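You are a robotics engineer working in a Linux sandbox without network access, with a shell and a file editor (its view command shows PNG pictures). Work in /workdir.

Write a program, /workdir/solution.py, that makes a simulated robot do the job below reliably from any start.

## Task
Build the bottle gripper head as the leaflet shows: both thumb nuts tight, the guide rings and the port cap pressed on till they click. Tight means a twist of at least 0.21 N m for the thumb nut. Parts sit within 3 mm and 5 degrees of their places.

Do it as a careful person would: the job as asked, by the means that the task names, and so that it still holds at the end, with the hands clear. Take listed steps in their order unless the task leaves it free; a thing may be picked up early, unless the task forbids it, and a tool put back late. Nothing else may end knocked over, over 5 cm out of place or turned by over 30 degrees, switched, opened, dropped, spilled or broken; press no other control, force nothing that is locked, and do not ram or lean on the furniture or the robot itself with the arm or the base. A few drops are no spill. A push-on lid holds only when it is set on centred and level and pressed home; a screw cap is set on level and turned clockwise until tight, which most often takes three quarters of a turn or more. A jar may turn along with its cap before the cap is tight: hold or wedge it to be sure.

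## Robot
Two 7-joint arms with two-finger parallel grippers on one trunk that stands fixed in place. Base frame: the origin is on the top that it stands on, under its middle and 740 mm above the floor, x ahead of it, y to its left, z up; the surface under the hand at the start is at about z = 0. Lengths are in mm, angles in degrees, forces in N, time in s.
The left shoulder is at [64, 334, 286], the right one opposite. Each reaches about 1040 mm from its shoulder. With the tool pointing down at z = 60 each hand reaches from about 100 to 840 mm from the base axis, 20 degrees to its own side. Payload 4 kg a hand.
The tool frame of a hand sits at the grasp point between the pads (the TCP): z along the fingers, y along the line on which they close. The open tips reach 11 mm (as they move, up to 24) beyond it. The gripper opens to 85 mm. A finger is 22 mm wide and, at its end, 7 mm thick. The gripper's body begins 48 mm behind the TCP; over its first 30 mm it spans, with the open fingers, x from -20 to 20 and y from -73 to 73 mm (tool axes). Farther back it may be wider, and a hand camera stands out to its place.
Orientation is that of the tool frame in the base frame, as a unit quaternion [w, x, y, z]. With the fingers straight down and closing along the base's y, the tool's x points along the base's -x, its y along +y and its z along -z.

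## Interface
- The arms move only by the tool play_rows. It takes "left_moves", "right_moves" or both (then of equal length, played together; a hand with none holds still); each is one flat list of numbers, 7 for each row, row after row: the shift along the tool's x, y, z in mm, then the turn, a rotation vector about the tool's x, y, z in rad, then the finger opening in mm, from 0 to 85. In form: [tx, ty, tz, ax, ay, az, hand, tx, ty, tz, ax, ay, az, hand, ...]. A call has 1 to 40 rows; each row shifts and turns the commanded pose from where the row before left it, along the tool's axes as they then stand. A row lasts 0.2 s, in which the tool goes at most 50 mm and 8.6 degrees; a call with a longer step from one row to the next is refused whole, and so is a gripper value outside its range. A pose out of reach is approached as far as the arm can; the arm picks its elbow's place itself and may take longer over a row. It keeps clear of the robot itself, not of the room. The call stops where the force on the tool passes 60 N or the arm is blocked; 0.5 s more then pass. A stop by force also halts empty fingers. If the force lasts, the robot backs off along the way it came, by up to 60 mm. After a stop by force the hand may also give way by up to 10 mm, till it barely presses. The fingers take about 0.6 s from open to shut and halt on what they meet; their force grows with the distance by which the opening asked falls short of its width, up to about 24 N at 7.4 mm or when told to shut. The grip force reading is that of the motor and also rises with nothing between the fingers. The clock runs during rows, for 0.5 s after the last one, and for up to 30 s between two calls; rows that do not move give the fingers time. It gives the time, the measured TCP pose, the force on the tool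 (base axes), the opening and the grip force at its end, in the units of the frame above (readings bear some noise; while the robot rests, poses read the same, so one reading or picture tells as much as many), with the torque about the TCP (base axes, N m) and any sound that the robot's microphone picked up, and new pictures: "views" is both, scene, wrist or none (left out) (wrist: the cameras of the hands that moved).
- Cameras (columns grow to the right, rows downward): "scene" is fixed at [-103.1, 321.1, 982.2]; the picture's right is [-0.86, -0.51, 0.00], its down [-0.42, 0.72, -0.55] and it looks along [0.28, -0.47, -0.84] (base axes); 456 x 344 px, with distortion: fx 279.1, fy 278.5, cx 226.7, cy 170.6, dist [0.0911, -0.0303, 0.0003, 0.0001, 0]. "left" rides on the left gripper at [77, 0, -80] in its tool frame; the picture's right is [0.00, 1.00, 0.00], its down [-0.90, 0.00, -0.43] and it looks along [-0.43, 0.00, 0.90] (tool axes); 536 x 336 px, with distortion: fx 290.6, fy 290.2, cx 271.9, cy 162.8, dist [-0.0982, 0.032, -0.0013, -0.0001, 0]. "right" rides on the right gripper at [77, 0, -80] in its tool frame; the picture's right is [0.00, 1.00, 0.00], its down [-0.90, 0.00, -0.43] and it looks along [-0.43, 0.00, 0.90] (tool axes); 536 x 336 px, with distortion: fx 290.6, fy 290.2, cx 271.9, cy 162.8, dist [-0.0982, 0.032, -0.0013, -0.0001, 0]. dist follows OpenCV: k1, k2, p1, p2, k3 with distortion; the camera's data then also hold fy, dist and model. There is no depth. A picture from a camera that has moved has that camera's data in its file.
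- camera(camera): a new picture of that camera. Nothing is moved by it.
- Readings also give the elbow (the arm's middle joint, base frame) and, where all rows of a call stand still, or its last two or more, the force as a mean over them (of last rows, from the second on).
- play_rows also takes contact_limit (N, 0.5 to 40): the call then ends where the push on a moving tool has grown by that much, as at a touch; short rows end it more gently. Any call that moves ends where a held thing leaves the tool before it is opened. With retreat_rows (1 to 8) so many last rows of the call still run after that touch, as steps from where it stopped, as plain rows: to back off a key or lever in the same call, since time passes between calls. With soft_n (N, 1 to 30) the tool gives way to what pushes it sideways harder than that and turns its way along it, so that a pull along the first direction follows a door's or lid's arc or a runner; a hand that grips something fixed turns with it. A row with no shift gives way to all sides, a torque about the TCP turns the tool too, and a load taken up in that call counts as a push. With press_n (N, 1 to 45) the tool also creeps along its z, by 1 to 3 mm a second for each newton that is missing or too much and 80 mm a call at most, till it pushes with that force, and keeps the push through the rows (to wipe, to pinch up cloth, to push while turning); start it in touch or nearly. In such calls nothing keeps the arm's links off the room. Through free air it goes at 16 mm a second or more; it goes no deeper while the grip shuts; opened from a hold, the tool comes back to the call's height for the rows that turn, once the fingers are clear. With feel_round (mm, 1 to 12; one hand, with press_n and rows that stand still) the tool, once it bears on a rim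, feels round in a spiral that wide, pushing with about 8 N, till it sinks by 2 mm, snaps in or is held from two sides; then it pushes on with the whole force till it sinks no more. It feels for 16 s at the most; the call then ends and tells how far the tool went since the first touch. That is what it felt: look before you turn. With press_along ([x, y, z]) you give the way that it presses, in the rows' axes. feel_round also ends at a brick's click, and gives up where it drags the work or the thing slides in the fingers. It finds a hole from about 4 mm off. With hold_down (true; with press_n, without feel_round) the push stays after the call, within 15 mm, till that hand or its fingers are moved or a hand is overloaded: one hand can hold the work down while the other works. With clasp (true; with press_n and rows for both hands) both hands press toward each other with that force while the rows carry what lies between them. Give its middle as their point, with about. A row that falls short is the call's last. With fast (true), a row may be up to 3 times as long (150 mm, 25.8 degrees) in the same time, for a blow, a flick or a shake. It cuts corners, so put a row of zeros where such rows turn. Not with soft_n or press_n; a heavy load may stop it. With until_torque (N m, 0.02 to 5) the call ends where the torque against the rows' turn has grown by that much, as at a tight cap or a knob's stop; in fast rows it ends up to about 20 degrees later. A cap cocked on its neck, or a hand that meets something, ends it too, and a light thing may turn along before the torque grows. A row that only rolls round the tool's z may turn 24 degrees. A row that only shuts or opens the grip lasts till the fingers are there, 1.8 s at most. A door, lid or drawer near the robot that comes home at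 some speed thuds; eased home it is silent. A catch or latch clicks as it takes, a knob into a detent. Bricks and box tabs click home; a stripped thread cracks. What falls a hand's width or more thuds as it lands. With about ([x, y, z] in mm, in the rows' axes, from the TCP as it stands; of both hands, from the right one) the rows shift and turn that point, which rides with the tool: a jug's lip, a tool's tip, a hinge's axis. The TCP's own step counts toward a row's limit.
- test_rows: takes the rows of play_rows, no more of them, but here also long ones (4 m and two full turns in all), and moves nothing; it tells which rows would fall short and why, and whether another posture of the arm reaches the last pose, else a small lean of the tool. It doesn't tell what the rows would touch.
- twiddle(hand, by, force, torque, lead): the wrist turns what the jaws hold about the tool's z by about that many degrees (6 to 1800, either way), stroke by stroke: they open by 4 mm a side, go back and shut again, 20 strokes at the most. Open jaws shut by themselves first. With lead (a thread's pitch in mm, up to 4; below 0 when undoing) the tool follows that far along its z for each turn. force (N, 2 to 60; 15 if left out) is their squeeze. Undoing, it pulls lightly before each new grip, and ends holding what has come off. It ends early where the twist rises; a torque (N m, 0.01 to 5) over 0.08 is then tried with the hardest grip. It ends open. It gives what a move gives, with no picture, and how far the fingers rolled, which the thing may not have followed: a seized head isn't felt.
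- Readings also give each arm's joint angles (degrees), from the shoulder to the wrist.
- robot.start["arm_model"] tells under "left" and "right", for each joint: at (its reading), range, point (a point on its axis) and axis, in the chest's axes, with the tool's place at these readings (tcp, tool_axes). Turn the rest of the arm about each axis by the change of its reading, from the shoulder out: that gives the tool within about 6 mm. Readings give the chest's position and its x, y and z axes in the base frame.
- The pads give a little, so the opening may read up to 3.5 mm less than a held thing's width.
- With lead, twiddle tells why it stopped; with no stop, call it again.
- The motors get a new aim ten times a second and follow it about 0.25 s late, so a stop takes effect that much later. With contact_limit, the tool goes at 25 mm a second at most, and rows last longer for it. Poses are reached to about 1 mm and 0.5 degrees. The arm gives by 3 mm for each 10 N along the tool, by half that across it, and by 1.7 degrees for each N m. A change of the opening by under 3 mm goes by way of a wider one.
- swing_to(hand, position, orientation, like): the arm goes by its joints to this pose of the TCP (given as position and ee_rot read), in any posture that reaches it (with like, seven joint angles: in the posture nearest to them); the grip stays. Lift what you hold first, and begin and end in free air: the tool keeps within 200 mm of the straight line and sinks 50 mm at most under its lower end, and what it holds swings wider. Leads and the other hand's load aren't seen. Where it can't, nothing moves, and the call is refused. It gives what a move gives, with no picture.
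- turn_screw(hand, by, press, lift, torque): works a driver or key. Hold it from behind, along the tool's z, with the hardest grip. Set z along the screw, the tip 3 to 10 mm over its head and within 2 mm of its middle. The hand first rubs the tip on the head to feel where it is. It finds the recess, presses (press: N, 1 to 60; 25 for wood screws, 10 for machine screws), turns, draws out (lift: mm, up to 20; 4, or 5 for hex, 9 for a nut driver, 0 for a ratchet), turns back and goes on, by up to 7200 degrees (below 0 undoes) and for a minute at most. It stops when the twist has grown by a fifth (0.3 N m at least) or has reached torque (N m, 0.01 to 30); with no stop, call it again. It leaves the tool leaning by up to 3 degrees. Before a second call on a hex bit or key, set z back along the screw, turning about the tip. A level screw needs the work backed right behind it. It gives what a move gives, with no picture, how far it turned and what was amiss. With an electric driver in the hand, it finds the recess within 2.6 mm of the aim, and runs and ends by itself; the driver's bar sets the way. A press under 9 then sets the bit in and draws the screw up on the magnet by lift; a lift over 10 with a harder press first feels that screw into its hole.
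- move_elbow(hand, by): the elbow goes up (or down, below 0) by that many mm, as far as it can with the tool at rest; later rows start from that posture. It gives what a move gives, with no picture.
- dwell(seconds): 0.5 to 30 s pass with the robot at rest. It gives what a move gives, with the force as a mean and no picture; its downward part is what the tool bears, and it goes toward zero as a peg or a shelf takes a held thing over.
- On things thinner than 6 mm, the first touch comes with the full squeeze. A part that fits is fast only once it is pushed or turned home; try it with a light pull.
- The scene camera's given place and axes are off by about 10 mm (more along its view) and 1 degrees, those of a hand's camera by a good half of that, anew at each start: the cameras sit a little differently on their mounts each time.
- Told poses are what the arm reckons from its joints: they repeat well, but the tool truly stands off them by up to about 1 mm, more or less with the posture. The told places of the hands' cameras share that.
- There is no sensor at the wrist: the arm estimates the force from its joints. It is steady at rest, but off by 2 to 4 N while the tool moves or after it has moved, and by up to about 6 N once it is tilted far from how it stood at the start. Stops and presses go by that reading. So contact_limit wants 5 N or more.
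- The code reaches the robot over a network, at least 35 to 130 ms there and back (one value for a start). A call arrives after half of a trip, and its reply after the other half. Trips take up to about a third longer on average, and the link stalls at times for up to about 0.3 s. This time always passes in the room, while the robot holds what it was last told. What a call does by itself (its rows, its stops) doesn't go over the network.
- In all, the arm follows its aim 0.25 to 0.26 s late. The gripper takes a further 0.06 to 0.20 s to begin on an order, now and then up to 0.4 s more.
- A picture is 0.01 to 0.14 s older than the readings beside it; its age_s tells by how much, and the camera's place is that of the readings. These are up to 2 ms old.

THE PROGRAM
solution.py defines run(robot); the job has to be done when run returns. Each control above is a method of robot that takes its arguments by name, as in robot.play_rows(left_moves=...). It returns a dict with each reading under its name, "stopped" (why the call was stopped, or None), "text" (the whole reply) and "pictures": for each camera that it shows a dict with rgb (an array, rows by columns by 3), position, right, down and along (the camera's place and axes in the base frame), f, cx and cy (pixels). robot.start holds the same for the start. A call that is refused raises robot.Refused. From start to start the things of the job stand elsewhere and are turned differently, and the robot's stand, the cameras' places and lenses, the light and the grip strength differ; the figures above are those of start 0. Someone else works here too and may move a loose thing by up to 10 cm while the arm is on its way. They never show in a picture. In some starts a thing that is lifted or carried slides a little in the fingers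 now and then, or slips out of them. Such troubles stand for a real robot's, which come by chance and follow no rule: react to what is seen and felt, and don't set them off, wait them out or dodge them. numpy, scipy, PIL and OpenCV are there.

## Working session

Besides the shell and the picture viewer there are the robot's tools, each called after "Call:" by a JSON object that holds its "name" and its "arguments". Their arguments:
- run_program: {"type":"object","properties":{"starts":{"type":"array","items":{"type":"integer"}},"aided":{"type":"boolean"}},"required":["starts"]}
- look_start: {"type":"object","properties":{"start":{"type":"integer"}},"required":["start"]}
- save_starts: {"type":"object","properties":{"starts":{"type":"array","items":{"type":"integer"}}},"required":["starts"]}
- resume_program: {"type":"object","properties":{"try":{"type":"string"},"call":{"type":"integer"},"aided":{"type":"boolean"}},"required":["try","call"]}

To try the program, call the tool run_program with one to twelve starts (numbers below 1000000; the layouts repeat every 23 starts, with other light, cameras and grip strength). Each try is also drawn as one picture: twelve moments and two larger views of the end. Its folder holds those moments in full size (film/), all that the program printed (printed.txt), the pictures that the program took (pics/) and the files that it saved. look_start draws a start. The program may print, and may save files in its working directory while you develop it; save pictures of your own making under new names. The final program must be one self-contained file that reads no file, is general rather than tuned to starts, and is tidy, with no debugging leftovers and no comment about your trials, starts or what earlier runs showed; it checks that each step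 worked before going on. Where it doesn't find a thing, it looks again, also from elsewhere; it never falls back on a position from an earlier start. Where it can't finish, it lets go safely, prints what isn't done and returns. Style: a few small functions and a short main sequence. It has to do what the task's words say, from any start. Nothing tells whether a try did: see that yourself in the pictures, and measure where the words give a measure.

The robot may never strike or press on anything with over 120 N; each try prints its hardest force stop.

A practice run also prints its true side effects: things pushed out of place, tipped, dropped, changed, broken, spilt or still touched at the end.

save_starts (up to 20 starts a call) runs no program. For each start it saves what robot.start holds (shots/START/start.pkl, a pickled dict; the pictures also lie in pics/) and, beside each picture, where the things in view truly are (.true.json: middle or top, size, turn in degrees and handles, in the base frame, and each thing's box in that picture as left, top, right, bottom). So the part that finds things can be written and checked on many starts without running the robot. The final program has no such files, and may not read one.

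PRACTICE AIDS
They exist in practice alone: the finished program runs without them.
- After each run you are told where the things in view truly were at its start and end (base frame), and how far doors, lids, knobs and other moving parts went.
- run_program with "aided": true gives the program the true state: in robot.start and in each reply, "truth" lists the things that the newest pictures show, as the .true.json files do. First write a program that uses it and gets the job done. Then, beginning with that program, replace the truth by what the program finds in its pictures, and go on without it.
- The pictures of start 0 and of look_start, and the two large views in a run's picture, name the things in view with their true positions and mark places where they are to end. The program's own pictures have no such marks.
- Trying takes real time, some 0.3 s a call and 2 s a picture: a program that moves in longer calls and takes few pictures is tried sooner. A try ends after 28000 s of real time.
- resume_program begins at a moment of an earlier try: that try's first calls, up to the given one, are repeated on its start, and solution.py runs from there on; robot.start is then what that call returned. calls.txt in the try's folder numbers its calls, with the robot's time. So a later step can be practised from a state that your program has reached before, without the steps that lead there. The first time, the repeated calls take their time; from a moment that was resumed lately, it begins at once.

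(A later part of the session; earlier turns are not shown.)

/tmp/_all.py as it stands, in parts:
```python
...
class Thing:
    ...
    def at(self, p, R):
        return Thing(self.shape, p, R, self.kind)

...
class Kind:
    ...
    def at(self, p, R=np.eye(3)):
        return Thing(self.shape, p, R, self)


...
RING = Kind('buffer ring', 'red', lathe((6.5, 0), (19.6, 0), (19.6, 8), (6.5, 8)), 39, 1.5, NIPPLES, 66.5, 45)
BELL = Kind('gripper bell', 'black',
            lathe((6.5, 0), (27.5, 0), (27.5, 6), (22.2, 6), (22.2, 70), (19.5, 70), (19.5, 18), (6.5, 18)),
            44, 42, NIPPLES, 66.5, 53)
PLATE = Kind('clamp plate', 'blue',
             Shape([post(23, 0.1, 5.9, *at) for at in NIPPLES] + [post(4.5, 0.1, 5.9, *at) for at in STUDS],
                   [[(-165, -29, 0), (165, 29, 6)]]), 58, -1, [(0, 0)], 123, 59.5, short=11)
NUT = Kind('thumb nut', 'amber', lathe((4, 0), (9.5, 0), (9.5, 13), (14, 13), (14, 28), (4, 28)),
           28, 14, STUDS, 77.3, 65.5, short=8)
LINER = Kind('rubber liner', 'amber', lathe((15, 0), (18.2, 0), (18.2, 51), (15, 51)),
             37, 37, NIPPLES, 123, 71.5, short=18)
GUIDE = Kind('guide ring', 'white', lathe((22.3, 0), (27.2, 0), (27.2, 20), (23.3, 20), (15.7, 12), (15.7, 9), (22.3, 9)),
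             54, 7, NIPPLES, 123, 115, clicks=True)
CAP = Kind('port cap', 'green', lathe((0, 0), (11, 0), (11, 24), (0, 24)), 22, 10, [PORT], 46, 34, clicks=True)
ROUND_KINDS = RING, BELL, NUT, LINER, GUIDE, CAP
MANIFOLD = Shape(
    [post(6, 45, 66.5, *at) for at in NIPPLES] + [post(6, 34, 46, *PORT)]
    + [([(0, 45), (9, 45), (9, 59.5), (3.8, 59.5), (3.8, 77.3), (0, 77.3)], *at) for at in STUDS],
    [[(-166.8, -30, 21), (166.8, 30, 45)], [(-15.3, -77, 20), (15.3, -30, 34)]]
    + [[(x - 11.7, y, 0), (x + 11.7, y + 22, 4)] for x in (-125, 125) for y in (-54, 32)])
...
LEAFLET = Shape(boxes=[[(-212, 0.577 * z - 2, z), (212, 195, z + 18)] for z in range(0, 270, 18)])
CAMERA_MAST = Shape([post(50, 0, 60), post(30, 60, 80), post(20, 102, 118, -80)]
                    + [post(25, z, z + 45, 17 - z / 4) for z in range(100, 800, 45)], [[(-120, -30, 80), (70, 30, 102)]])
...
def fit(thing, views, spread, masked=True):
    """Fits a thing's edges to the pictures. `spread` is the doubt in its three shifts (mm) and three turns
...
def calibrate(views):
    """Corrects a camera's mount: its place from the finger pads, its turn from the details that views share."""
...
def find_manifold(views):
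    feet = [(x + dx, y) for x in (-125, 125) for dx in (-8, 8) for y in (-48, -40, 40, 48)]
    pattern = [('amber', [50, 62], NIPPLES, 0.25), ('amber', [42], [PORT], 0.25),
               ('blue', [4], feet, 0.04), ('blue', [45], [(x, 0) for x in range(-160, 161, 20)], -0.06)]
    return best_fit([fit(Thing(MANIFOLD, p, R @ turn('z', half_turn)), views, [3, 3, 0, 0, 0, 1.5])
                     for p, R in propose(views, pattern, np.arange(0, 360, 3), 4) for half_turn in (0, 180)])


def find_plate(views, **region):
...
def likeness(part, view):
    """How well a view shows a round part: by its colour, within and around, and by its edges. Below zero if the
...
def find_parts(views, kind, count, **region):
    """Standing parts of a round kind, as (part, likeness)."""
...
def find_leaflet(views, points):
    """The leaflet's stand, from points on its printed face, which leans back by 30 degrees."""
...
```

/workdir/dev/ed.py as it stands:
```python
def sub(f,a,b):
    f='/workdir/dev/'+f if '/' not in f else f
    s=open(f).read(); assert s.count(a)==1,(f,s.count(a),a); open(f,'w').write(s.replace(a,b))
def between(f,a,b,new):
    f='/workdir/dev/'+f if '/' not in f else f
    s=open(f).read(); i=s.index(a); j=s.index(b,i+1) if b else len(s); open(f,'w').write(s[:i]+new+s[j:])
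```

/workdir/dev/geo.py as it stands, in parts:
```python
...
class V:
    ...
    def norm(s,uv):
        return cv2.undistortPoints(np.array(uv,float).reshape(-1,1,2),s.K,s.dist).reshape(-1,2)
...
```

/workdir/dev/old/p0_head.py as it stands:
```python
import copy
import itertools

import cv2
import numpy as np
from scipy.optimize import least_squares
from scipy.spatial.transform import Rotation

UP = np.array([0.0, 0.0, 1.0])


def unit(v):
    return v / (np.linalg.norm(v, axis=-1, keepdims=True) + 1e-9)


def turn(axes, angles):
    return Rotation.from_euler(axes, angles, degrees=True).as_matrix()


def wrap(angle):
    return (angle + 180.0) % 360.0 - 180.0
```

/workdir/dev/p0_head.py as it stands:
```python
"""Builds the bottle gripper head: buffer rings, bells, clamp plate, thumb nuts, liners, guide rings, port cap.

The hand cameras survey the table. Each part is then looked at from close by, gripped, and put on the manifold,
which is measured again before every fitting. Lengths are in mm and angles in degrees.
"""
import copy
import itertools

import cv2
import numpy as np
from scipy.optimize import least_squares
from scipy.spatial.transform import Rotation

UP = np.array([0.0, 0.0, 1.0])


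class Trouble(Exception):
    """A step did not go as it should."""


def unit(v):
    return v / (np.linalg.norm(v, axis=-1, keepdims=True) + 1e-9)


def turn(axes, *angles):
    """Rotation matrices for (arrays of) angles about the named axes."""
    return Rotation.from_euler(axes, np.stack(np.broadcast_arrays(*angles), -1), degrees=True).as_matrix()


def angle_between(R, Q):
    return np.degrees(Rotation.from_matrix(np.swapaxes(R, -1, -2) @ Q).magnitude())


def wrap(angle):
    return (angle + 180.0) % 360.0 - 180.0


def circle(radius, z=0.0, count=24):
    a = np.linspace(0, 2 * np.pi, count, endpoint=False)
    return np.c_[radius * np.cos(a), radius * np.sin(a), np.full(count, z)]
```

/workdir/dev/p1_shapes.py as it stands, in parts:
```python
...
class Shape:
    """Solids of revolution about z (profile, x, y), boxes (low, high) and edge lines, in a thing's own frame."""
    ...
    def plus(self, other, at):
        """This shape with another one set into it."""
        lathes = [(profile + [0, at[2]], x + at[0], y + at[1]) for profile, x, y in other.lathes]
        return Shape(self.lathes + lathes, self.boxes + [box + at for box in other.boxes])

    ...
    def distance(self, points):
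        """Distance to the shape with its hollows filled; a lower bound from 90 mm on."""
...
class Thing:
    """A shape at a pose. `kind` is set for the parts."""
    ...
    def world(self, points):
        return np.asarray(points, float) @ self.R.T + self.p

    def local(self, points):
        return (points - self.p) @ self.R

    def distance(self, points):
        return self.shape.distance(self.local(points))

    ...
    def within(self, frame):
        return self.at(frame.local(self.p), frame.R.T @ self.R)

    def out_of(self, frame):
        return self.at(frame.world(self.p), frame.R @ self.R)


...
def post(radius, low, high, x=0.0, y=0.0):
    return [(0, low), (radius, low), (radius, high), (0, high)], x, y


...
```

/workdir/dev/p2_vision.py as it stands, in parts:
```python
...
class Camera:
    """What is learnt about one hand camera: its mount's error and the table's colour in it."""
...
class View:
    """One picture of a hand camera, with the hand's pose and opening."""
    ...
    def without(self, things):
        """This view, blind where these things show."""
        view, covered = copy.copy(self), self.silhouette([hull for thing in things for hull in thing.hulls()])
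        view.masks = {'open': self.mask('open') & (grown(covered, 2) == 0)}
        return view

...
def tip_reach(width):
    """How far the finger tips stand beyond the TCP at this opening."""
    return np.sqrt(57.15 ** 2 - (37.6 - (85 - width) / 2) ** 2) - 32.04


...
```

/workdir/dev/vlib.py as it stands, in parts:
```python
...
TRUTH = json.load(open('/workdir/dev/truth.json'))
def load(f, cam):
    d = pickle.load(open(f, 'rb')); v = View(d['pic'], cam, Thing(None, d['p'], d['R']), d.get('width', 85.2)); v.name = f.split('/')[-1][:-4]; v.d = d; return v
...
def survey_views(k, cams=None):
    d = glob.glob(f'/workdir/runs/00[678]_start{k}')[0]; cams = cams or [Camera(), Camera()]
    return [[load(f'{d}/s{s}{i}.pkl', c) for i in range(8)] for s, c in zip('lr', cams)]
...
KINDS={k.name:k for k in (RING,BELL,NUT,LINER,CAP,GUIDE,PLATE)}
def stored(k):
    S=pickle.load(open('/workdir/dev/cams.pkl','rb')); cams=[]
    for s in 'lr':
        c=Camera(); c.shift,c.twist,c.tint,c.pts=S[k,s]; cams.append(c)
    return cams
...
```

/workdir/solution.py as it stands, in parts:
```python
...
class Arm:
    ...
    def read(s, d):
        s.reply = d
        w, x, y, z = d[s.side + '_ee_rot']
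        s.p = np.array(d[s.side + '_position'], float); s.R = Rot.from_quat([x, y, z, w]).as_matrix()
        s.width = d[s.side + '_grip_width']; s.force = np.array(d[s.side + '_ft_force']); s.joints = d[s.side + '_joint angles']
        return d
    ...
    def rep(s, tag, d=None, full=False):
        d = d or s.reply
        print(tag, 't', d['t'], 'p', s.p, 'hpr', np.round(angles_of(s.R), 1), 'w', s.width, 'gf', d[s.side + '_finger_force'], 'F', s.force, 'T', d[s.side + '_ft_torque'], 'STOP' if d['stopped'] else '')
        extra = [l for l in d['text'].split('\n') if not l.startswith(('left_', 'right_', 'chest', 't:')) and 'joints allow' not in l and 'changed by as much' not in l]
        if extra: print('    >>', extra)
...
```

```bash
cd /workdir; python3 - <<'E'
exec(open('/workdir/dev/ed.py').read())
sub('p0_head.py',"""    return Rotation.from_euler(axes, np.stack(np.broadcast_arrays(*angles), -1), degrees=True).as_matrix()
""","""    angles = np.stack(np.broadcast_arrays(*angles), -1)
    matrices = Rotation.from_euler(axes, angles.reshape(-1, len(axes)), degrees=True).as_matrix()
    return matrices.reshape(*angles.shape[:-1], 3, 3)
""")
E
cat > dev/p5_arm.py <<'E'


# ---------------------------------------------------------------- the arms

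UPPER_ARM, FOREARM, WRIST = 421.0, 314.0, 310.0
JOINT_LOW = np.array([-172, -122, -172, 14, -172, -114, -170])
JOINT_HIGH = np.array([172, 122, 172, 143.5, 172, 114, 170])


def facing(heading, pitch=0.0, roll=0.0):
    """Tool axes with the fingers down. The camera looks toward `heading`; the fingers lean that way by `pitch`."""
    return turn('ZYX', heading, -pitch, roll) * [-1, 1, -1]


def hand_spheres(width):
    """The hand at this opening, as spheres (x, y, z, radius) in the tool frame."""
    h, t = width / 2, tip_reach(width)
    half = [(x, h + 3.5, t - 3.5, 3.5) for x in (-7.5, 0, 7.5)]
    half += [(x, h + 7, t - z, 7.5) for x in (-5, 5) for z in (12, 23, 34)]
    half += [(x, y, z, 11) for x in (-9, 9) for y, z in ((h + 6, t - 48), (h + 23, t - 50), (58, -58 - width / 3), (10, -60))]
    half += [(0, 30, -80, 24), (58, 22, -152, 33)]
    middle = [(-40, 0, -103, 27), (50, 0, -100, 22), (80, 0, -100, 26), (0, 0, -112, 42)]
    middle += [(0, 0, -z, 48) for z in (150, 200, 255, 310)]
    return np.array(half + [(x, -y, z, r) for x, y, z, r in half] + middle)


class Arm:
    """One arm. A `stance` is a tool pose around the shoulder: the wrist's azimuth and distance, the TCP's height,
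    and the tool's heading (from that azimuth), pitch and roll. Moves between stances keep the joints in range."""

    def __init__(self, robot, side):
        self.robot, self.side, self.sign = robot, side, 1 if side == 'left' else -1
        self.shoulder = np.array([60.0, 330.0 * self.sign, 286.0])
        self.camera, self.opening, self.held, self.clicked = Camera(), 85.0, None, False
        self.read(robot.start)

    def read(self, reply):
        w, x, y, z = reply[self.side + '_ee_rot']
        self.hand = Thing(None, reply[self.side + '_position'], Rotation.from_quat([x, y, z, w]).as_matrix())
        self.width = reply[self.side + '_grip_width']
        self.clicked |= 'snap' in reply.get('text', '')
        if self.held and abs(self.width - self.held.kind.width) > 12:
            lost, self.held = self.held, None
            raise Trouble(f'a {lost.kind.name} slipped out of the fingers')
        return reply

    def posture(self, p, R):
        """For tool poses: the joint angles with the elbow up, and points along the arm."""
        wrist = p - WRIST * R[:, :, 2]
        x, y, z = (wrist - self.shoulder).T
        cosine = (x * x + y * y + z * z - UPPER_ARM ** 2 - FOREARM ** 2) / (2 * UPPER_ARM * FOREARM)
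        bend = np.arccos(np.clip(cosine, -1, 1))
        lean = np.arctan2(np.hypot(x, y), z) - np.arctan2(FOREARM * np.sin(bend), UPPER_ARM + FOREARM * np.cos(bend))
        azimuth, lean, bend = np.degrees([np.arctan2(y, x), lean, bend])
        a, b, c = Rotation.from_matrix(turn('YZ', -lean - bend, -azimuth) @ R).as_euler('ZYZ', degrees=True).T
        flip = np.abs(a) > 90
        joints = np.c_[-azimuth, lean, 0 * lean, bend, wrap(a + 180 * flip), np.where(flip, -b, b), wrap(c + 180 * ~flip)]
        elbow = self.shoulder + UPPER_ARM * turn('ZY', azimuth, lean)[:, :, 2]
        links = [elbow + share * (end - elbow) for end in (wrist, self.shoulder) for share in (0.1, 0.4, 0.7)]
        return joints * [self.sign, 1, 1, 1, self.sign, 1, self.sign], np.stack(links, 1)

    def stance(self, p, R):
        x, y, _ = p - WRIST * R[:, 2] - self.shoulder
        heading, nose, roll = Rotation.from_matrix(R * [-1, 1, -1]).as_euler('ZYX', degrees=True)
        azimuth = np.degrees(np.arctan2(y, x))
        return np.array([azimuth, np.hypot(x, y), p[2], (heading - azimuth) % 360, -nose, roll])

    def pose(self, stances):
        azimuth, reach, z, heading, pitch, roll = np.transpose(stances)
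        R = facing(azimuth + heading, pitch, roll)
        p = self.shoulder + turn('z', azimuth)[..., 0] * reach[..., None] + WRIST * R[..., 2]
        p[..., 2] = z
        return p, R

    def mirrored(self, azimuth, reach, z, heading, pitch):
        """This arm's version of a stance of the left arm."""
        return np.array([azimuth * self.sign, reach, z, heading * self.sign % 360, pitch, 0.0])

    def course(self, stances):
        """The stances, one a row, that lead from the present pose through the given ones."""
        rows = [self.stance(self.hand.p, self.hand.R)]
        for stance in stances:
            p, R = self.pose(np.linspace(rows[-1], stance, 11))
            steps = max(np.linalg.norm(np.diff(p, axis=0), axis=1).max() / 44, angle_between(R[:-1], R[1:]).max() / 7.8)
            rows.extend(np.linspace(rows[-1], stance, int(np.ceil(10 * steps)) + 1)[1:])
        return np.array(rows)

    def play(self, places=(), axes=(), rest=0, **options):
        """Moves the tool through these poses, one a row, and then rests for some rows."""
        rows, p, R = [], self.hand.p, self.hand.R
        for q, Q in zip(places, axes):
            rows.append([*(q - p) @ R, *Rotation.from_matrix(R.T @ Q).as_rotvec(), self.opening])
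            p, R = q, Q
        rows += rest * [[0, 0, 0, 0, 0, 0, self.opening]]
        return self.read(self.robot.play_rows(**{self.side + '_moves': np.ravel(rows).tolist()}, **options))

    def line(self, p, R=None, step=40.0, **options):
        """Moves the tool straight to a pose. Returns how far from it the tool ended."""
        start, turning = self.hand, Rotation.from_matrix(self.hand.R.T @ (self.hand.R if R is None else R))
        count = np.clip(np.ceil(max(np.linalg.norm(p - start.p) / step, np.degrees(turning.magnitude()) / 8)), 1, 40)
        shares = np.arange(1, count + 1)[:, None] / count
        self.play(start.p + shares * (p - start.p), start.R @ Rotation.from_rotvec(shares * turning.as_rotvec()).as_matrix(),
                  **options)
        return np.linalg.norm(p - self.hand.p)

    def follow(self, stances):
        rows = self.course(stances)[1:]
        for first in range(0, len(rows), 40):
            p, R = self.pose(rows[first:first + 40])
            self.play(p, R)
            if np.linalg.norm(p[-1] - self.hand.p) > 4 or angle_between(R[-1], self.hand.R) > 2:
                raise Trouble(f'the {self.side} arm fell short of its way')

    def swing(self, stance):
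        p, R = self.pose(stance)
        x, y, z, w = Rotation.from_matrix(R).as_quat().tolist()
        like = self.posture(p[None], R[None])[0][0].tolist()
        self.read(self.robot.swing_to(hand=self.side, position=p.tolist(), orientation=[w, x, y, z], like=like))

    def set_fingers(self, opening):
        self.held, self.opening = None, float(opening)
        self.play(rest=3)

    def picture(self):
        return View(self.robot.camera(camera=self.side)['pictures'][self.side], self.camera, self.hand, self.width)
E
cat > dev/p6_scene.py <<'E'


# ---------------------------------------------------------------- what is where, and what is safe

class Scene:
    """The manifold with what is fitted on it, the loose parts, the fixed things, and how high unknown things may
    stand on each patch of the table."""

    PATCHES = np.moveaxis(np.mgrid[-400:1100:10, -1100:1100:10, 0:1][..., 0], 0, -1).astype(float)

    def __init__(self):
        self.head, self.loose, self.fixed = None, [], [Thing(CAMERA_MAST, [0, 0, 0])]
        self.clutter = np.full(self.PATCHES.shape[:2], 80.0)

    def carve(self, view):
        """Whatever lies in front of bare table is free."""
        for z in (0, 20, 40, 60):
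            free = view.read('table', self.PATCHES + z * UP)
            self.clutter[free] = np.minimum(self.clutter[free], z)

    def clutter_at(self, points):
        cells = np.round((points[..., :2] - self.PATCHES[0, 0, :2]) / 10).astype(int)
        return self.clutter[tuple(np.clip(cells[..., i], 0, self.clutter.shape[i] - 1) for i in (0, 1))]

    def stock(self, kind):
        return [part for part in self.loose if part.kind is kind]

    def note(self, views, count, **region):
        """Brings the loose round parts up to date with these views. Returns those that they show."""
        views = [view.without(self.fixed + [self.head]) for view in views]
        found = sorted((hit for kind in ROUND_KINDS for hit in find_parts(views, kind, count, **region) if hit[1] > 0.55),
                       key=lambda hit: -hit[1])
        kept = [part for part in self.loose if part.kind is not PLATE and min(likeness(part, view) for view in views) >= 0]
        shown, self.loose = [part for part, _ in found], self.stock(PLATE)
        for part in shown + kept:
            core = part.world([[0, 0, part.kind.height / 2]])
            if all(thing.distance(core) > 0.4 * part.kind.radius * (thing.kind is not PLATE) for thing in self.loose + [self.head]):
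                self.loose.append(part)
                self.clutter[part.distance(self.PATCHES) < 8] = 0
        return [part for part in shown if part in self.loose]

    def risk(self, arm, p, R, opening, carried=None, without=None, scale=4.0):
        """For tool poses: a measure of how near the arm and its load come to anything, and the joints to their
        ends. Infinite on contact."""
        spheres = hand_spheres(opening)
        if carried:
            spheres = np.vstack([spheres, np.pad(carried.world(carried.kind.skin), ((0, 0), (0, 1)))])
        joints, links = arm.posture(p, R)
        centres = np.concatenate([p[:, None] + spheres[:, :3] @ np.swapaxes(R, 1, 2), links], 1)
        radii = np.r_[spheres[:, 3], np.full(links.shape[1], 50)]
        trunk = Thing(Shape([post(62, 0, 340, *arm.shoulder[:2]), post(75, 0, 800, *arm.shoulder[:2] * [1, -1])]), [0, 0, 0])
        gaps = np.min([thing.distance(centres) for thing in self.fixed + self.loose + [self.head] if thing is not without], 0)
        gaps[:, :len(spheres)] = np.minimum(gaps, trunk.distance(centres))[:, :len(spheres)]
        gaps, lowest = gaps - radii, centres[..., 2] - radii
        slack = np.minimum(joints - JOINT_LOW, JOINT_HIGH - joints)
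        risk = (np.exp(-np.maximum(gaps, 0) / scale).sum(1) + 2 * np.exp(-np.maximum(slack, 0) / 4).sum(1)
                + np.maximum(self.clutter_at(centres) - lowest, 0).sum(1) / 60 + (joints[:, 4] / 60) ** 2)
        return np.where((gaps.min(1) > 0.3) & (lowest.min(1) > 0.3) & (slack.min(1) > 0), risk, np.inf)

    def route(self, arm, p, R):
        """Stances that take the tool safely to a pose: up, around the shoulder, and down."""
        ends, routes = np.array([arm.stance(arm.hand.p, arm.hand.R), arm.stance(p, R)]), []
        for z, reach, upright in itertools.product((190, 250, 320, 400), (None, 240, 320, 430, 560), (False, True)):
            vias = ends * [1, 1, 1, 1, not upright, 1]
            vias[:, 1], vias[:, 2] = reach or vias[:, 1], np.maximum(vias[:, 2], z)
            routes.append([*vias, ends[1]])
        least, best = np.inf, None
        for rows, stances in sorted(((arm.course(stances), stances) for stances in routes), key=lambda route: len(route[0])):
            if len(rows) < least:
                fine = np.linspace(rows[:-1], rows[1:], 4)[1:].reshape(-1, 6) if len(rows) > 1 else rows
                cost = len(rows) + self.risk(arm, *arm.pose(fine), max(arm.opening, arm.width), arm.held, scale=7).sum()
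                if cost < least:
                    least, best = cost, stances
        if best is None:
            raise Trouble(f'the {arm.side} arm has no free way')
        return best
E
cat > dev/p7_job.py <<'E'


# ---------------------------------------------------------------- choosing grips

PITCHES = 0, 7, -7, 14, -14, 22, -22, 33, -33, 45, -45
MARGIN, HOVER = 16.0, 70.0


def grip_for(part, pitch):
    """The part in the tool frame when a hand that leans by `pitch` holds it, no finger tip lower than it may be."""
    kind, side, R = part.kind, np.clip(pitch / 2, -6, 6), facing(0, pitch).T
    height = max(kind.grip, 1.2 - max(part.p[2], 0)) + (11 - abs(side)) * np.sin(np.radians(abs(pitch)))
    return kind.at([side, 0, tip_reach(kind.width)] - height * R[:, 2], R)


def levelled(part):
    """A part's pose without its roll."""
    yaw, nose, _ = Rotation.from_matrix(part.R).as_euler('ZYX', degrees=True)
    return part.at(part.p, turn('ZY', yaw, nose))


def hand_poses(grip, goal, spins):
    """The tool poses that have a gripped part at `goal`, spun about its axis by each of `spins`."""
    R = goal.R @ turn('z', spins) @ grip.R.T
    return goal.p - R @ grip.p, R


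def way_out(R, slide, rise):
    """Offsets along the way from a grip into the open: back by `slide`, then up by `rise`."""
    back = -slide * unit(R[..., 2] * [1, 1, 0]) + (3 if slide else 0) * UP
    return [0 * back, back / 2 + (0 if slide else 12) * UP, back + (0 if slide else 28) * UP, back + rise / 2 * UP, back + rise * UP]


# ---------------------------------------------------------------- the job

SURVEY = [(-25, 400, 470, 180, -45), (-55, 400, 480, 180, -15), (-45, 420, 420, 255, 0), (-20, 380, 450, 180, -15),
          (-10, 400, 430, 95, 0), (25, 330, 480, 180, -20), (65, 380, 470, 180, -8), (100, 330, 450, 130, -5)]


class Job:
    """One arm works at a time; the other waits, turned outward."""

    def __init__(self, robot):
        self.arms, self.scene, self.views = [Arm(robot, 'left'), Arm(robot, 'right')], Scene(), []
        self.busy, self.whim, self.rng = None, 0.0, np.random.default_rng(0)
        self.shifted = False

    def survey(self):
        left, right = self.arms
        for arm in self.arms:
            arm.line(arm.hand.p + [-20, 0, max(370 - arm.hand.p[2], 0)])
        right.swing(right.mirrored(*SURVEY[-1]))
        left.swing(left.mirrored(*SURVEY[0]))
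        details = []
        for arm, stops in ((left, SURVEY), (right, SURVEY[::-1])):
            self.busy = arm
            for stop in stops:
                arm.follow([arm.mirrored(*stop)])
                self.views.append(arm.picture())
            details.append(calibrate(self.views[-len(stops):]))
        self.take_in(np.vstack(details))

    def take_in(self, details):
        scene = self.scene
        scene.fixed += filter(None, [find_leaflet(self.views, details)])
        views = [view.without(scene.fixed) for view in self.views]
        scene.head, share = find_manifold(views)
        if share < 0.3:
            raise Trouble('the manifold was not found')
        plate, share = find_plate(views)
        scene.loose = [plate] if share > 0.4 else []
        for view in views:
            scene.carve(view)
        scene.note(self.views, 8)

    def travel(self, arm, p, R):
        if self.busy is not arm:
            self.park()
            self.busy = arm
        arm.follow(self.scene.route(arm, p, R))

    def park(self):
        self.travel(self.busy, *self.busy.pose(self.busy.mirrored(90, 360, 400, 180, 0)))

    def look(self, arm, spot):
        """Takes a picture and notes the parts around a spot. Returns those that it shows."""
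        view, scene = arm.picture(), self.scene
        self.views.append(view)
        scene.carve(view)
        return scene.note([view], 3, middle=spot[:2], half=(150, 150))

    def best_pose(self, arm, grip, goal, rise, without=None):
        """The least risky way for an arm to have a gripped part at `goal`, as (cost, p, R, slide)."""
        kind, options = grip.kind, []
        p, R = hand_poses(grip, goal, kind.spins)
        for slide in (0, 50) if without and abs(grip.R[2, 2]) < 0.9 else (0,):
            offsets = way_out(R, slide, rise)
            cost = self.scene.risk(arm, np.vstack([p + offset for offset in offsets]), np.tile(R, (len(offsets), 1, 1)),
                                   kind.width + MARGIN, without=without).reshape(len(offsets), -1).mean(0)
            if without:
                cost += self.scene.risk(arm, p + offsets[2], R, kind.width, grip, without) / 10
            cost += slide / 50 + self.whim * self.rng.random(len(p)) + angle_between(arm.hand.R, R) / 900
            options.append((cost.min(), p[cost.argmin()], R[cost.argmin()], slide))
        return min(options, key=lambda option: option[0])

    def costs(self, part, goal, rise, without=None):
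        """For each arm and pitch, the cost of having the part at `goal`."""
        return np.array([[self.best_pose(arm, grip_for(part, pitch), goal, rise, without)[0] + abs(pitch) / 20
                          + 0.2 * (arm is not self.busy) for pitch in PITCHES] for arm in self.arms])

    def free_spots(self, kind, near):
        """Places on bare table where a part of this kind has room, the nearest to a point first."""
        scene, spots = self.scene, []
        for x, y, yaw in itertools.product(range(160, 561, 40), range(-400, 401, 40), (0, 45, 90, 135)[:4 if kind is PLATE else 1]):
            spots.append(kind.at([x, y, max(1.2 - kind.grip, 0)], turn('z', yaw)))
        skins = np.array([spot.world(kind.skin) for spot in spots])
        room = np.min([thing.distance(skins) for thing in scene.fixed + scene.loose + [scene.head]], 0).min(1)
        bare = np.all([scene.clutter_at(skins + shift).max(1) == 0 for shift in [0, *circle(15, 0, 4)]], 0)
        ranks = [np.linalg.norm(spot.p - near) - 6 * min(gap, 50) for spot, gap in zip(spots, room)]
        return [spots[i] for i in np.argsort(ranks) if bare[i] and room[i] > 12]

    def plan(self, kind, goal, rise, aside=False):
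        """The next move toward having a part of this kind at `goal`: (part, arm, pitch, spot). With a spot, the part
        is first to be set down there, for another grip."""
        onward, options = None, []
        for part in self.scene.stock(kind):
            onward = self.costs(part, goal, rise) if onward is None else onward
            taking = self.costs(part, levelled(part), HOVER, part)
            if not aside and part.R[2, 2] > np.cos(np.radians(6)):
                options.append((taking + onward, 0, part, None))
            if not options or min(option[0].min() for option in options) > 12:
                for spot in self.free_spots(kind, (part.p + goal.p) / 2)[:40:4] if np.isfinite(taking.min()) else ():
                    there = self.costs(spot, spot, HOVER, part)
                    options.append((taking + there, (there + onward).min() + 4, part, spot))
        options = [option for option in options if np.isfinite(option[0].min() + option[1])]
        if not options:
            return None
        costs, _, part, spot = min(options, key=lambda option: option[0].min() + option[1])
        arm, pitch = np.unravel_index(costs.argmin(), costs.shape)
        return part, self.arms[arm], PITCHES[pitch], spot

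    def confirm(self, arm, part):
        """Looks at a part from close by and returns it as it is seen there."""
        shown = self.look(arm, part.p)
        if part.kind is PLATE:
            plate, share = fit(part, self.views[-1:], [1.5, 1.5, 0.5, 1, 0.3, 0.5])
            if share < 0.5:
                plate, share = find_plate(self.views[-1:], middle=part.p[:2], half=(300, 300))
            shown = [plate] if share > 0.4 else []
            self.scene.loose = [other for other in self.scene.loose if other is not part] + shown
        for seen in shown:
            if seen.kind is part.kind and np.linalg.norm(seen.p - part.p) < 8 and angle_between(seen.R, part.R) < 5:
                return seen
        self.scene.loose = [other for other in self.scene.loose if other is not part]
        raise Trouble(f'a {part.kind.name} is no longer where it was seen')

    def pick(self, part, arm, pitch):
        kind, grip = part.kind, grip_for(part, pitch)
        _, p, R, slide = self.best_pose(arm, grip, levelled(part), HOVER, part)
        way = way_out(R, slide, HOVER)
        arm.opening = 85.0
        self.travel(arm, p + way[-1], R)
        seen = self.confirm(arm, part)
        hand = Thing(None, p, R).within(levelled(part)).out_of(levelled(seen))
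        if not np.isfinite(self.scene.risk(arm, hand.p + way, np.tile(hand.R, (len(way), 1, 1)), kind.width + MARGIN, without=seen).sum()):
            raise Trouble(f'there is no room to grip a {kind.name}')
        arm.set_fingers(kind.width + MARGIN)
        arm.line(hand.p + way[2], hand.R, contact_limit=10) if slide else arm.line(hand.p + way[-2], hand.R)
        if arm.line(hand.p, hand.R, contact_limit=8) < 2.5:
            arm.set_fingers(0)
        if abs(arm.width - kind.width) < 3:
            arm.held = seen.within(arm.hand)
            arm.held.p[1] = grip.p[1]
            self.scene.loose.remove(seen)
        else:
            arm.set_fingers(kind.width + MARGIN)
        for offset in way[2::2] if slide else way[-1:]:
            arm.line(hand.p + offset, hand.R, step=25)
        if not arm.held:
            raise Trouble(f'the fingers did not get a {kind.name}')

    def check_grip(self, arm, view):
        """Measures how the held part sits, in case it has slid."""
        part = arm.held.out_of(arm.hand)
        seen, share = fit(part, [view], [2, 2, 2, 2, 2, 0.5 * (part.kind is PLATE)])
        if share > 0.5 and np.abs(seen.world(part.kind.skin) - part.world(part.kind.skin)).max() > 3:
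            arm.held = seen.within(arm.hand)

    def set_down(self, arm, spot):
        kind, part = arm.held.kind, arm.held.out_of(arm.hand)
        grip = arm.held if kind is not PLATE else levelled(part).within(arm.hand)
        drop = part.p[2] - part.world(kind.skin)[:, 2].min()
        _, p, R, _ = self.best_pose(arm, grip, spot, HOVER)
        self.travel(arm, p + HOVER * UP, R)
        arm.line(p + (drop + 12) * UP, R)
        arm.line(p, R, step=4, contact_limit=8)
        self.let_go(arm)
        self.scene.loose.append(spot.at(spot.p * [1, 1, 0], spot.R))

    def let_go(self, arm):
        arm.set_fingers(arm.width + MARGIN)
        arm.line(arm.hand.p + HOVER * UP, step=25)

    def seat(self, kind, seat):
        return kind.at(self.scene.head.world(seat + kind.short * UP), self.scene.head.R)

    def measure_head(self, view):
        head, share = fit(self.scene.head, [view], [1, 1, 0, 0, 0, 0.2])
        if share > 0.3:
            self.scene.head = head

    def insert(self, arm, seat):
        kind = arm.held.kind
        gap = kind.entry - seat[2] - kind.short
        cost, p, R, _ = self.best_pose(arm, arm.held, self.seat(kind, seat), gap + 55)
        if not np.isfinite(cost):
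            raise Trouble(f'a {kind.name} cannot be fitted as it is held')
        self.travel(arm, p + (gap + 55) * UP + (90 * R[:, 1] if kind is PLATE else 0), R)
        view = arm.picture()
        self.check_grip(arm, view)
        self.measure_head(view.without([arm.held.out_of(arm.hand)]))
        places, axes = hand_poses(arm.held, self.seat(kind, seat), np.arange(0, 360, 180 if kind is PLATE else 1))
        p, R = (poses[angle_between(R, axes).argmin()] for poses in (places, axes))
        for height in (30, 4, 4):
            arm.line(p + (gap + height) * UP, R)
        arm.clicked = False
        arm.line(p - 3 * UP, R, step=4, contact_limit=8)
        down = (-UP @ R).tolist()
        if arm.hand.p[2] > p[2] + 2.5:
            arm.play(rest=3, press_n=10, press_along=down, feel_round=3)
            arm.line(arm.hand.p - (arm.hand.p[2] - p[2] + 3) * UP, step=4, contact_limit=8)
        if kind.clicks and not arm.clicked:
            arm.play(rest=8, press_n=25, press_along=down)
        if arm.hand.p[2] > p[2] + 2.5 or kind.clicks and not arm.clicked:
            arm.line(p + (gap + 55) * UP, R, step=20)
            raise Trouble(f'a {kind.name} did not go on')
        self.let_go(arm)

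    def tighten(self, seat):
        """Screws a nut down in strokes about its own axis, until it twice holds against the wrist."""
        nut, spins, options = NUT.at(self.scene.head.world(seat)), np.arange(0, -720, -8), []
        for arm, pitch in itertools.product(self.arms, PITCHES[:7]):
            p, R = hand_poses(grip_for(nut, pitch), nut, spins)
            free = np.max([self.scene.risk(arm, p + z * UP, R, NUT.width + 12) for z in (1, HOVER)], 0) < 8
            runs = [np.argmin(np.r_[free[i:i + 40], False]) for i in range(45)]
            options.append((max(runs) - abs(pitch) / 2, arm, pitch, spins[np.argmax(runs):][:max(runs)]))
        _, arm, pitch, spins = max(options, key=lambda option: option[0])
        if len(spins) < 5:
            raise Trouble('there is no room to turn a thumb nut')
        grip, height, holds = grip_for(nut, pitch), NUT.short, 0
        p, R = hand_poses(grip, nut, spins)
        arm.opening = NUT.width + 12.0
        self.travel(arm, p[0] + HOVER * UP, R[0])
        nut, _ = fit(nut.at(nut.p + height * UP, nut.R), [arm.picture()], [1, 1, 0, 0, 0, 0])
        p, R = hand_poses(grip, nut.at(nut.p - height * UP, nut.R), spins)
        if arm.line(p[0] + height * UP, R[0], contact_limit=8) > 3:
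            raise Trouble('the fingers did not get round a thumb nut')
        for _ in range(int(2 * 360 * NUT.short / 1.25 / (spins[0] - spins[-1])) + 3):
            arm.set_fingers(0)
            heights = np.maximum(height + 1.25 * (spins - spins[0]) / 360 - 1, 0)
            reply = arm.play(p + heights[:, None] * UP, R, until_torque=0.3)
            reached = angle_between(arm.hand.R, R).argmin()
            holds = holds + 1 if reply['stopped'] else 0
            height = max(height + 1.25 * (spins[reached] - spins[0]) / 360, 1)
            arm.set_fingers(NUT.width + 12)
            if holds == 2:
                break
            arm.play((p + height * UP)[reached::-1], R[reached::-1])
        arm.line(arm.hand.p + HOVER * UP, step=25)
        if holds < 2:
            raise Trouble('a thumb nut does not get tight')

    def fetch(self, kind, seat):
        """Ends with a part of this kind in a hand that can fit it, and returns that arm."""
        for _ in range(4):
            move = self.plan(kind, self.seat(kind, seat), kind.entry - seat[2] - kind.short + 55)
            if move is None:
                raise Trouble(f'no {kind.name} is within reach')
            part, arm, pitch, spot = move
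            self.pick(part, arm, pitch)
            if spot is None:
                return arm
            self.set_down(arm, spot)
        raise Trouble(f'no grip on a {kind.name} suits its place')

    def mount(self, kind, seat):
        for attempt in range(6):
            self.whim = 0.7 * attempt
            try:
                self.insert(self.busy if self.busy.held else self.fetch(kind, seat), seat)
                break
            except Trouble as trouble:
                print(f'Trying again: {trouble}.')
        else:
            raise Trouble(f'a {kind.name} could not be fitted')
        if kind is NUT:
            self.tighten(seat)
        self.scene.head.shape = self.scene.head.shape.plus(kind.shape, seat)


def run(robot):
    job = Job(robot)
    steps = [(kind, seat) for kind in (RING, BELL, PLATE, NUT, LINER, GUIDE, CAP) for seat in kind.seats]
    try:
        job.survey()
        while steps:
            job.mount(*steps[0])
            del steps[0]
    except (Trouble, robot.Refused) as trouble:
        print(f'Stopped: {trouble}. Not fitted:', ', '.join(kind.name for kind, _ in steps))
    job.park()
E
cat > dev/fake.py <<'E'
"""kinematic stand-in robot for planner tests"""
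class FakeRobot:
    class Refused(Exception): pass
    def __init__(s):
        s.start={'left_position':[456.6,-54.3,378.1],'left_ee_rot':[0,0,1,0],'left_grip_width':85.,'right_position':[435.1,-643.8,310.9],'right_ee_rot':[0,0,1,0],'right_grip_width':85.}
def job_for(k):
    import os
    job=Job(FakeRobot()); f=f'/tmp/scene{k}.pkl'
    cams=stored(k); job.views=sum(survey_views(k,cams),[])
    for a,c in zip(job.arms,cams): a.camera=c
    if os.path.exists(f):
        d=pickle.load(open(f,'rb')); sc=job.scene
        sc.head=Thing(MANIFOLD,*d['head']); sc.fixed+=[Thing(LEAFLET,*x) for x in d['leaf']]; sc.loose=[KINDS[n].at(p,R) for n,p,R in d['loose']]; sc.clutter=d['clutter']
    else:
        job.take_in(np.vstack([c.pts for c in cams])); sc=job.scene
        pickle.dump(dict(head=(sc.head.p,sc.head.R),leaf=[(t.p,t.R) for t in sc.fixed[1:]],loose=[(t.kind.name,t.p,t.R) for t in sc.loose],clutter=sc.clutter),open(f,'wb'))
    L,R=job.arms; L.hand=Thing(None,*L.pose(L.mirrored(*SURVEY[-1]))); R.hand=Thing(None,*R.pose(R.mirrored(*SURVEY[0]))); job.busy=R
    return job
E
cat > /tmp/s1.py <<'E'
exec(open('dev/vlib.py').read()); exec(open('dev/fake.py').read())
for k in map(int,sys.argv[1:]):
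    t=time.time(); job=job_for(k); sc=job.scene; tr=[o for o in TRUTH[str(k)] if o['name'] in KINDS]; err=[]; extra=[]
    for part in sc.loose:
        c=[o for o in tr if o['name']==part.kind.name and np.hypot(*(part.p[:2]-o['centre'][:2]))<10]
        if c: tr.remove(c[0]); err.append(np.hypot(*(part.p[:2]-c[0]['centre'][:2])))
        else: extra.append((part.kind.name,part.p[:2].round()))
    print(k,'%.0fs'%(time.time()-t),'head',sc.head.p[:2],'n',len(err),'maxerr %.1f'%max(err),'MISSED',[(o['name'],o['centre'][:2]) for o in tr],'EXTRA',extra,flush=True)
E
rm -f /tmp/scene*.pkl; export OMP_NUM_THREADS=1; python3 /tmp/s1.py 0 2 4 6 8 10 12 14 16 18 20 22 > /tmp/o1 2>&1 & python3 /tmp/s1.py 1 3 5 7 9 11 13 15 17 19 21 > /tmp/o2 2>&1; wait; cat /tmp/o1 /tmp/o2
```

```text
0 23s head [ 266.76 -199.67] n 16 maxerr 2.6 MISSED [] EXTRA []
2 22s head [ 265.32 -298.59] n 16 maxerr 2.0 MISSED [] EXTRA []
4 21s head [265.13 200.44] n 16 maxerr 1.1 MISSED [] EXTRA []
6 21s head [ 266.09 -299.5 ] n 16 maxerr 1.9 MISSED [] EXTRA []
8 21s head [399.65 -34.69] n 14 maxerr 2.4 MISSED [('gripper bell', [-119.0, 11.0]), ('buffer ring', [211.0, 90.0])] EXTRA []
10 21s head [265.75 -99.73] n 16 maxerr 1.7 MISSED [] EXTRA []
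12 21s head [265.47 -99.23] n 16 maxerr 2.2 MISSED [] EXTRA []
14 20s head [ 265.74 -198.85] n 16 maxerr 2.0 MISSED [] EXTRA []
16 20s head [ 264.63 -299.97] n 15 maxerr 1.6 MISSED [('thumb nut', [167.0, -687.0])] EXTRA []
18 21s head [266.38 199.48] n 16 maxerr 2.7 MISSED [] EXTRA []
20 21s head [215.65  48.95] n 16 maxerr 1.9 MISSED [] EXTRA []
22 20s head [164.84 -99.75] n 15 maxerr 1.7 MISSED [('buffer ring', [284.0, 75.0])] EXTRA []
1 23s head [216.19  50.87] n 16 maxerr 2.1 MISSED [] EXTRA []
3 22s head [ 265.47 -100.04] n 16 maxerr 1.1 MISSED [] EXTRA []
5 22s head [214.99 249.58] n 16 maxerr 1.5 MISSED [] EXTRA []
7 21s head [400.72  35.38] n 15 maxerr 1.9 MISSED [('rubber liner', [-95.0, -55.0])] EXTRA []
9 21s head [264.45 199.95] n 16 maxerr 1.4 MISSED [] EXTRA []
11 20s head [215.32 -50.02] n 16 maxerr 1.4 MISSED [] EXTRA []
13 21s head [264.17 100.28] n 16 maxerr 1.9 MISSED [] EXTRA []
15 20s head [ 265.17 -199.59] n 16 maxerr 1.4 MISSED [] EXTRA []
17 21s head [264.74   0.23] n 16 maxerr 1.4 MISSED [] EXTRA []
19 21s head [264.31 200.07] n 16 maxerr 1.2 MISSED [] EXTRA []
21 20s head [265.49 199.45] n 16 maxerr 1.7 MISSED [] EXTRA []
```

```bash
cd /workdir; df -h . | tail -1; du -sh runs; cat > dev/z_debug.py <<'E'


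# ================= DEV ONLY
import pickle, time, traceback
np.set_printoptions(precision=1, suppress=True, linewidth=220)
_LOG = open('log.txt', 'w'); _S = dict(t=0, n=0, pic=0, truth=None, job=None, tag='')
def _log(*a):
    print('%6.1f' % _S['t'], *a, file=_LOG, flush=True)
def _hpr(R):
    h, p, r = Rotation.from_matrix(R * [-1, 1, -1]).as_euler('ZYX', degrees=True); return np.array([h, -p, r])
def _show(x):
    if isinstance(x, Thing): return f'<{x.kind.name if x.kind else "thing"} {x.p} {Rotation.from_matrix(x.R).as_euler("ZYX", degrees=True)}>'
    if isinstance(x, Kind): return x.name
    if isinstance(x, Arm): return x.side
    if isinstance(x, View): return 'view'
    if isinstance(x, (tuple, list)): return '(' + ', '.join(map(_show, x[:8])) + ')'
    if isinstance(x, np.ndarray) and x.shape == (3, 3): return 'hpr' + str(_hpr(x))
    if isinstance(x, np.ndarray) and x.size > 9: return 'arr'
    if isinstance(x, float): return '%.2f' % x
    return str(x)
class _Spy:
    def __init__(s, robot): s._r = robot; s.start = robot.start; s.Refused = robot.Refused
    def __getattr__(s, name):
        def call(**kw):
            try: d = getattr(s._r, name)(**kw)
            except Exception as e: _log('REFUSED', name, repr(e)[:300]); raise
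            _S['n'] += 1; _S['t'] = d.get('t', _S['t']); _S['truth'] = d.get('truth') or _S['truth']; _S['last'] = d
            if name == 'camera': return d
            side = kw.get('hand') or ('left' if 'left_moves' in kw else 'right')
            w, x, y, z = d[side + '_ee_rot']; rows = kw.get(side + '_moves', [])
            extra = [l for l in d['text'].split('\n') if l.strip() and not l.startswith(('left_', 'right_', 'chest', 't:')) and 'joints allow' not in l and 'changed by as much' not in l]
            _log('   #%d' % _S['n'], side[0], name[:5], len(rows) // 7, {k: v for k, v in kw.items() if np.isscalar(v) and k != 'hand'} or '', np.array(d[side + '_position']),
                 _hpr(Rotation.from_quat([x, y, z, w]).as_matrix()), 'w', d[side + '_grip_width'], 'F', np.array(d[side + '_ft_force']), 'Tz', d[side + '_ft_torque'][2],
                 'j3 %.0f' % d[side + '_joint angles'][2], 'STOP' if d['stopped'] else '', ' | '.join(extra)[:330])
            return d
        return call
def _trace(cls, name):
    f = getattr(cls, name)
    def g(self, *a, **k):
        if name in ('mount', 'pick', 'insert', 'tighten', 'set_down', 'survey', 'search', 'inspect', 'recover'): _log(name.upper(), _show(a)); _S['tag'] = name
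        c = time.process_time()
        try: r = f(self, *a, **k)
        except Trouble as e: _log('TROUBLE in', name, e); raise
        if name in ('plan', 'confirm', 'look', 'route'): _log('  ', name, '->', _show(r), 'cpu %.1f' % (time.process_time() - c))
        return r
    setattr(cls, name, g)
for _n in ('mount', 'pick', 'insert', 'tighten', 'set_down', 'survey', 'plan', 'confirm', 'look', 'search', 'inspect', 'recover'):
    if hasattr(Job, _n): _trace(Job, _n)
_trace(Scene, 'route')
_fit = fit
def fit(thing, views, spread, masked=True):
    r = _fit(thing, views, spread, masked)
    import sys
    who = sys._getframe(1).f_code.co_name
    if who not in ('<listcomp>', 'likeness', 'find_parts', 'calibrate', 'find_manifold', 'find_plate', 'find_leaflet'):
        _log('   fit in', who, _show(thing), 'moved', thing.local(r[0].p), Rotation.from_matrix(thing.R.T @ r[0].R).as_rotvec(degrees=True), 'share %.2f' % r[1])
    return r
_picture = Arm.picture
def _pic(self):
    v = _picture(self); d = _S['last']; c = self.camera; _S['pic'] += 1; sc = _S['job'].scene
    name = 'v%03d' % _S['pic']; _log('   picture', name, '#%d' % _S['n'], _S['tag'])
    pic = dict(d['pictures'][self.side]); pic['rgb'] = cv2.imencode('.png', pic['rgb'])[1]
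    pickle.dump(dict(pic=pic, p=self.hand.p, R=self.hand.R, width=self.width, side=self.side, truth=d.get('truth'), cam=(c.shift, c.twist, c.tint), tag=_S['tag'],
                     held=self.held and (self.held.kind.name, self.held.p, self.held.R), head=sc.head and (sc.head.p, sc.head.R, sc.head.shape.lathes, sc.head.shape.boxes),
                     loose=[(t.kind.name, t.p, t.R) for t in sc.loose], fixed=[(t.p, t.R) for t in sc.fixed[1:]]), open(name + '.pkl', 'wb'))
    return v
Arm.picture = _pic
_init = Job.__init__
def _new(self, robot): _init(self, robot); _S['job'] = self
Job.__init__ = _new
_run = run
def run(robot):
    t0 = time.time()
    try: _run(_Spy(robot))
    except Exception: _log(traceback.format_exc()); print(traceback.format_exc()[-600:])
    print('sim %.0f s, real %.0f s, cpu %.0f s, calls %d' % (_S['t'], time.time() - t0, time.process_time(), _S['n']))
E
cat > dev/build.sh <<'E'
#!/bin/bash
# dev/build.sh [final] [extra files]
cd /workdir
if [ "$1" = final ]; then cat dev/p[0-9]_*.py > solution.py; else cat dev/p[0-9]_*.py dev/z_debug.py "$@" > solution.py; fi
python3 -m py_compile solution.py && wc -l solution.py
E
chmod +x dev/build.sh; dev/build.sh
cat >> dev/vlib.py <<'E'
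def vload(f):
    """a view saved by z_debug"""
    d=pickle.load(open(f,'rb')); pic=dict(d['pic']); pic['rgb']=cv2.imdecode(pic['rgb'],1); c=Camera(); c.shift,c.twist,c.tint=d['cam']
    v=View(pic,c,Thing(None,d['p'],d['R']),d['width']); v.name=f.split('/')[-1][:-4]; v.d=d
    v.held=d['held'] and KINDS[d['held'][0]].at(*d['held'][1:]).out_of(v.hand)
    v.head=d['head'] and Thing(Shape(*d['head'][2:]),*d['head'][:2]); v.loose=[KINDS[n].at(p,R) for n,p,R in d['loose']]
    return v
E
cat > /tmp/s2.py <<'E'
exec(open('dev/vlib.py').read()); exec(open('dev/fake.py').read())
# planner dry run: teleports
for k in map(int,sys.argv[1:]):
    job=job_for(k); sc=job.scene; out=[]; t0=time.time()
    def go(arm,p,R):
        if job.busy is not arm:
            b=job.busy; q=b.pose(b.mirrored(90,360,400,180,0)); sc.route(b,*q); b.hand=Thing(None,*q); job.busy=arm
        sc.route(arm,p,R); arm.hand=Thing(None,p,R)
    for kind in (RING,BELL,PLATE,NUT,LINER,GUIDE,CAP):
        for seat in kind.seats:
            s=kind.name.split()[1][:2]
            try:
              for leg in range(3):
                rise=kind.entry-seat[2]-kind.short+55
                mv=job.plan(kind,job.seat(kind,seat),rise)
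                if mv is None: s+=':NONE'; break
                part,arm,pitch,spot=mv; grip=grip_for(part,pitch)
                c,p,R,slide=job.best_pose(arm,grip,levelled(part),HOVER,part); arm.opening=85.; arm.width=85.; go(arm,p+way_out(R,slide,HOVER)[-1],R)
                sc.loose.remove(part); arm.held=grip; arm.opening=0; arm.width=kind.width
                c2,p,R,_=job.best_pose(arm,grip,spot or job.seat(kind,seat),HOVER if spot else rise); go(arm,p+(HOVER if spot else rise)*UP,R); arm.held=None
                s+=f':{arm.side[0]}{pitch or ""}{"s" if slide else ""}({c:.0f},{c2:.0f})'
                if spot is None: break
                sc.loose.append(spot.at(spot.p*[1,1,0],spot.R))
            except Trouble as e: s+=':'+str(e); arm.held=None
            sc.head.shape=sc.head.shape.plus(kind.shape,seat); out.append(s)
    print(k,'%.0fs'%(time.time()-t0),' '.join(out),flush=True)
E
export OMP_NUM_THREADS=1; timeout 500 python3 /tmp/s2.py 3 0 2 5 > /tmp/o1 2>&1 & timeout 500 python3 /tmp/s2.py 1 7 8 9 > /tmp/o2 2>&1; wait; cat /tmp/o1 /tmp/o2
```

```text
/dev/vda        252G  2.0G   80G   3% /
528M	runs
1100 solution.py
3 27s ri:r(0,1) ri:r(0,1) ri:r14(0,0) be:r(0,0) be:r(0,0) be:r(0,0) pl:r(2,0) nu:r(0,0) nu:the left arm has no free way li:l(0,0) li:r(0,0) li:r22(0,0) ri:r(0,0) ri:l(0,0) ri:l22(1,0) ca:r(0,1)
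0 28s ri:l(0,1) ri:l(0,1) ri:l(0,1) be:l(0,0) be:l(0,0) be:r22(1,0) pl:r(1,0):r(0,1) nu:r(0,0) nu:l22(1,0) li:l(0,0) li:r(0,0) li:r14(0,0) ri:r(0,0) ri:r(0,0) ri:r22(0,0) ca:r45(1,1)
2 38s ri:l(0,1) ri:l(0,1) ri:r7(0,1) be:l(0,0) be:l(0,0) be:r(0,1) pl:NONE nu:r(0,0) nu:r22(0,0) li:r(0,1) li:r(0,0) li:the left arm has no free way ri:r(0,1) ri:r(0,0) ri:l14(0,0) ca:r(0,0):l(0,0)
5 25s ri:r-22(0,0) ri:l22(0,1) ri:l7(0,1) be:l7(0,1) be:l14(0,1) be:l33(0,0) pl:r14(0,1) nu:r14(0,0) nu:l(0,0) li:r(0,0) li:r(0,1) li:l(0,0) ri:r(0,0) ri:r(0,0) ri:l(0,0) ca:l45(0,2)
1 26s ri:r(0,1) ri:r7(0,0) ri:l(0,1) be:l7(1,0) be:l14(0,0) be:r22(0,0) pl:r(2,0) nu:r(0,0) nu:l(0,0) li:l(0,0) li:l(0,0) li:l(0,0) ri:l(0,0) ri:l(0,0) ri:r(0,0) ca:r(0,0)
7 23s ri:r(0,1) ri:r-7(0,0) ri:r-33(0,1) be:r(0,0) be:l(0,0) be:l-7(0,0) pl:l(1,0) nu:l(0,0) nu:l33s(2,0) li:l(0,0) li:r(0,0) li:NONE ri:r(0,0) ri:r(0,0) ri:l33(1,0) ca:l(0,0)
8 21s ri:l(0,1) ri:r7(1,0) ri:NONE be:l(0,0) be:r(1,0) be:NONE pl:r(1,0) nu:r(0,0) nu:r(0,0) li:r(0,0) li:r(0,0) li:l-33(0,0) ri:l(0,0) ri:r(0,0) ri:r-22(0,0) ca:r(1,0)
9 26s ri:r(0,1) ri:r-22(0,0) ri:l7(0,1) be:l(0,0) be:l(0,1) be:l22(0,0) pl:l(1,1) nu:r7(0,0) nu:r(0,0) li:r(0,0) li:r(0,0) li:r(0,0) ri:l(0,0) ri:l22(0,0) ri:NONE ca:r22(2,1)
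```

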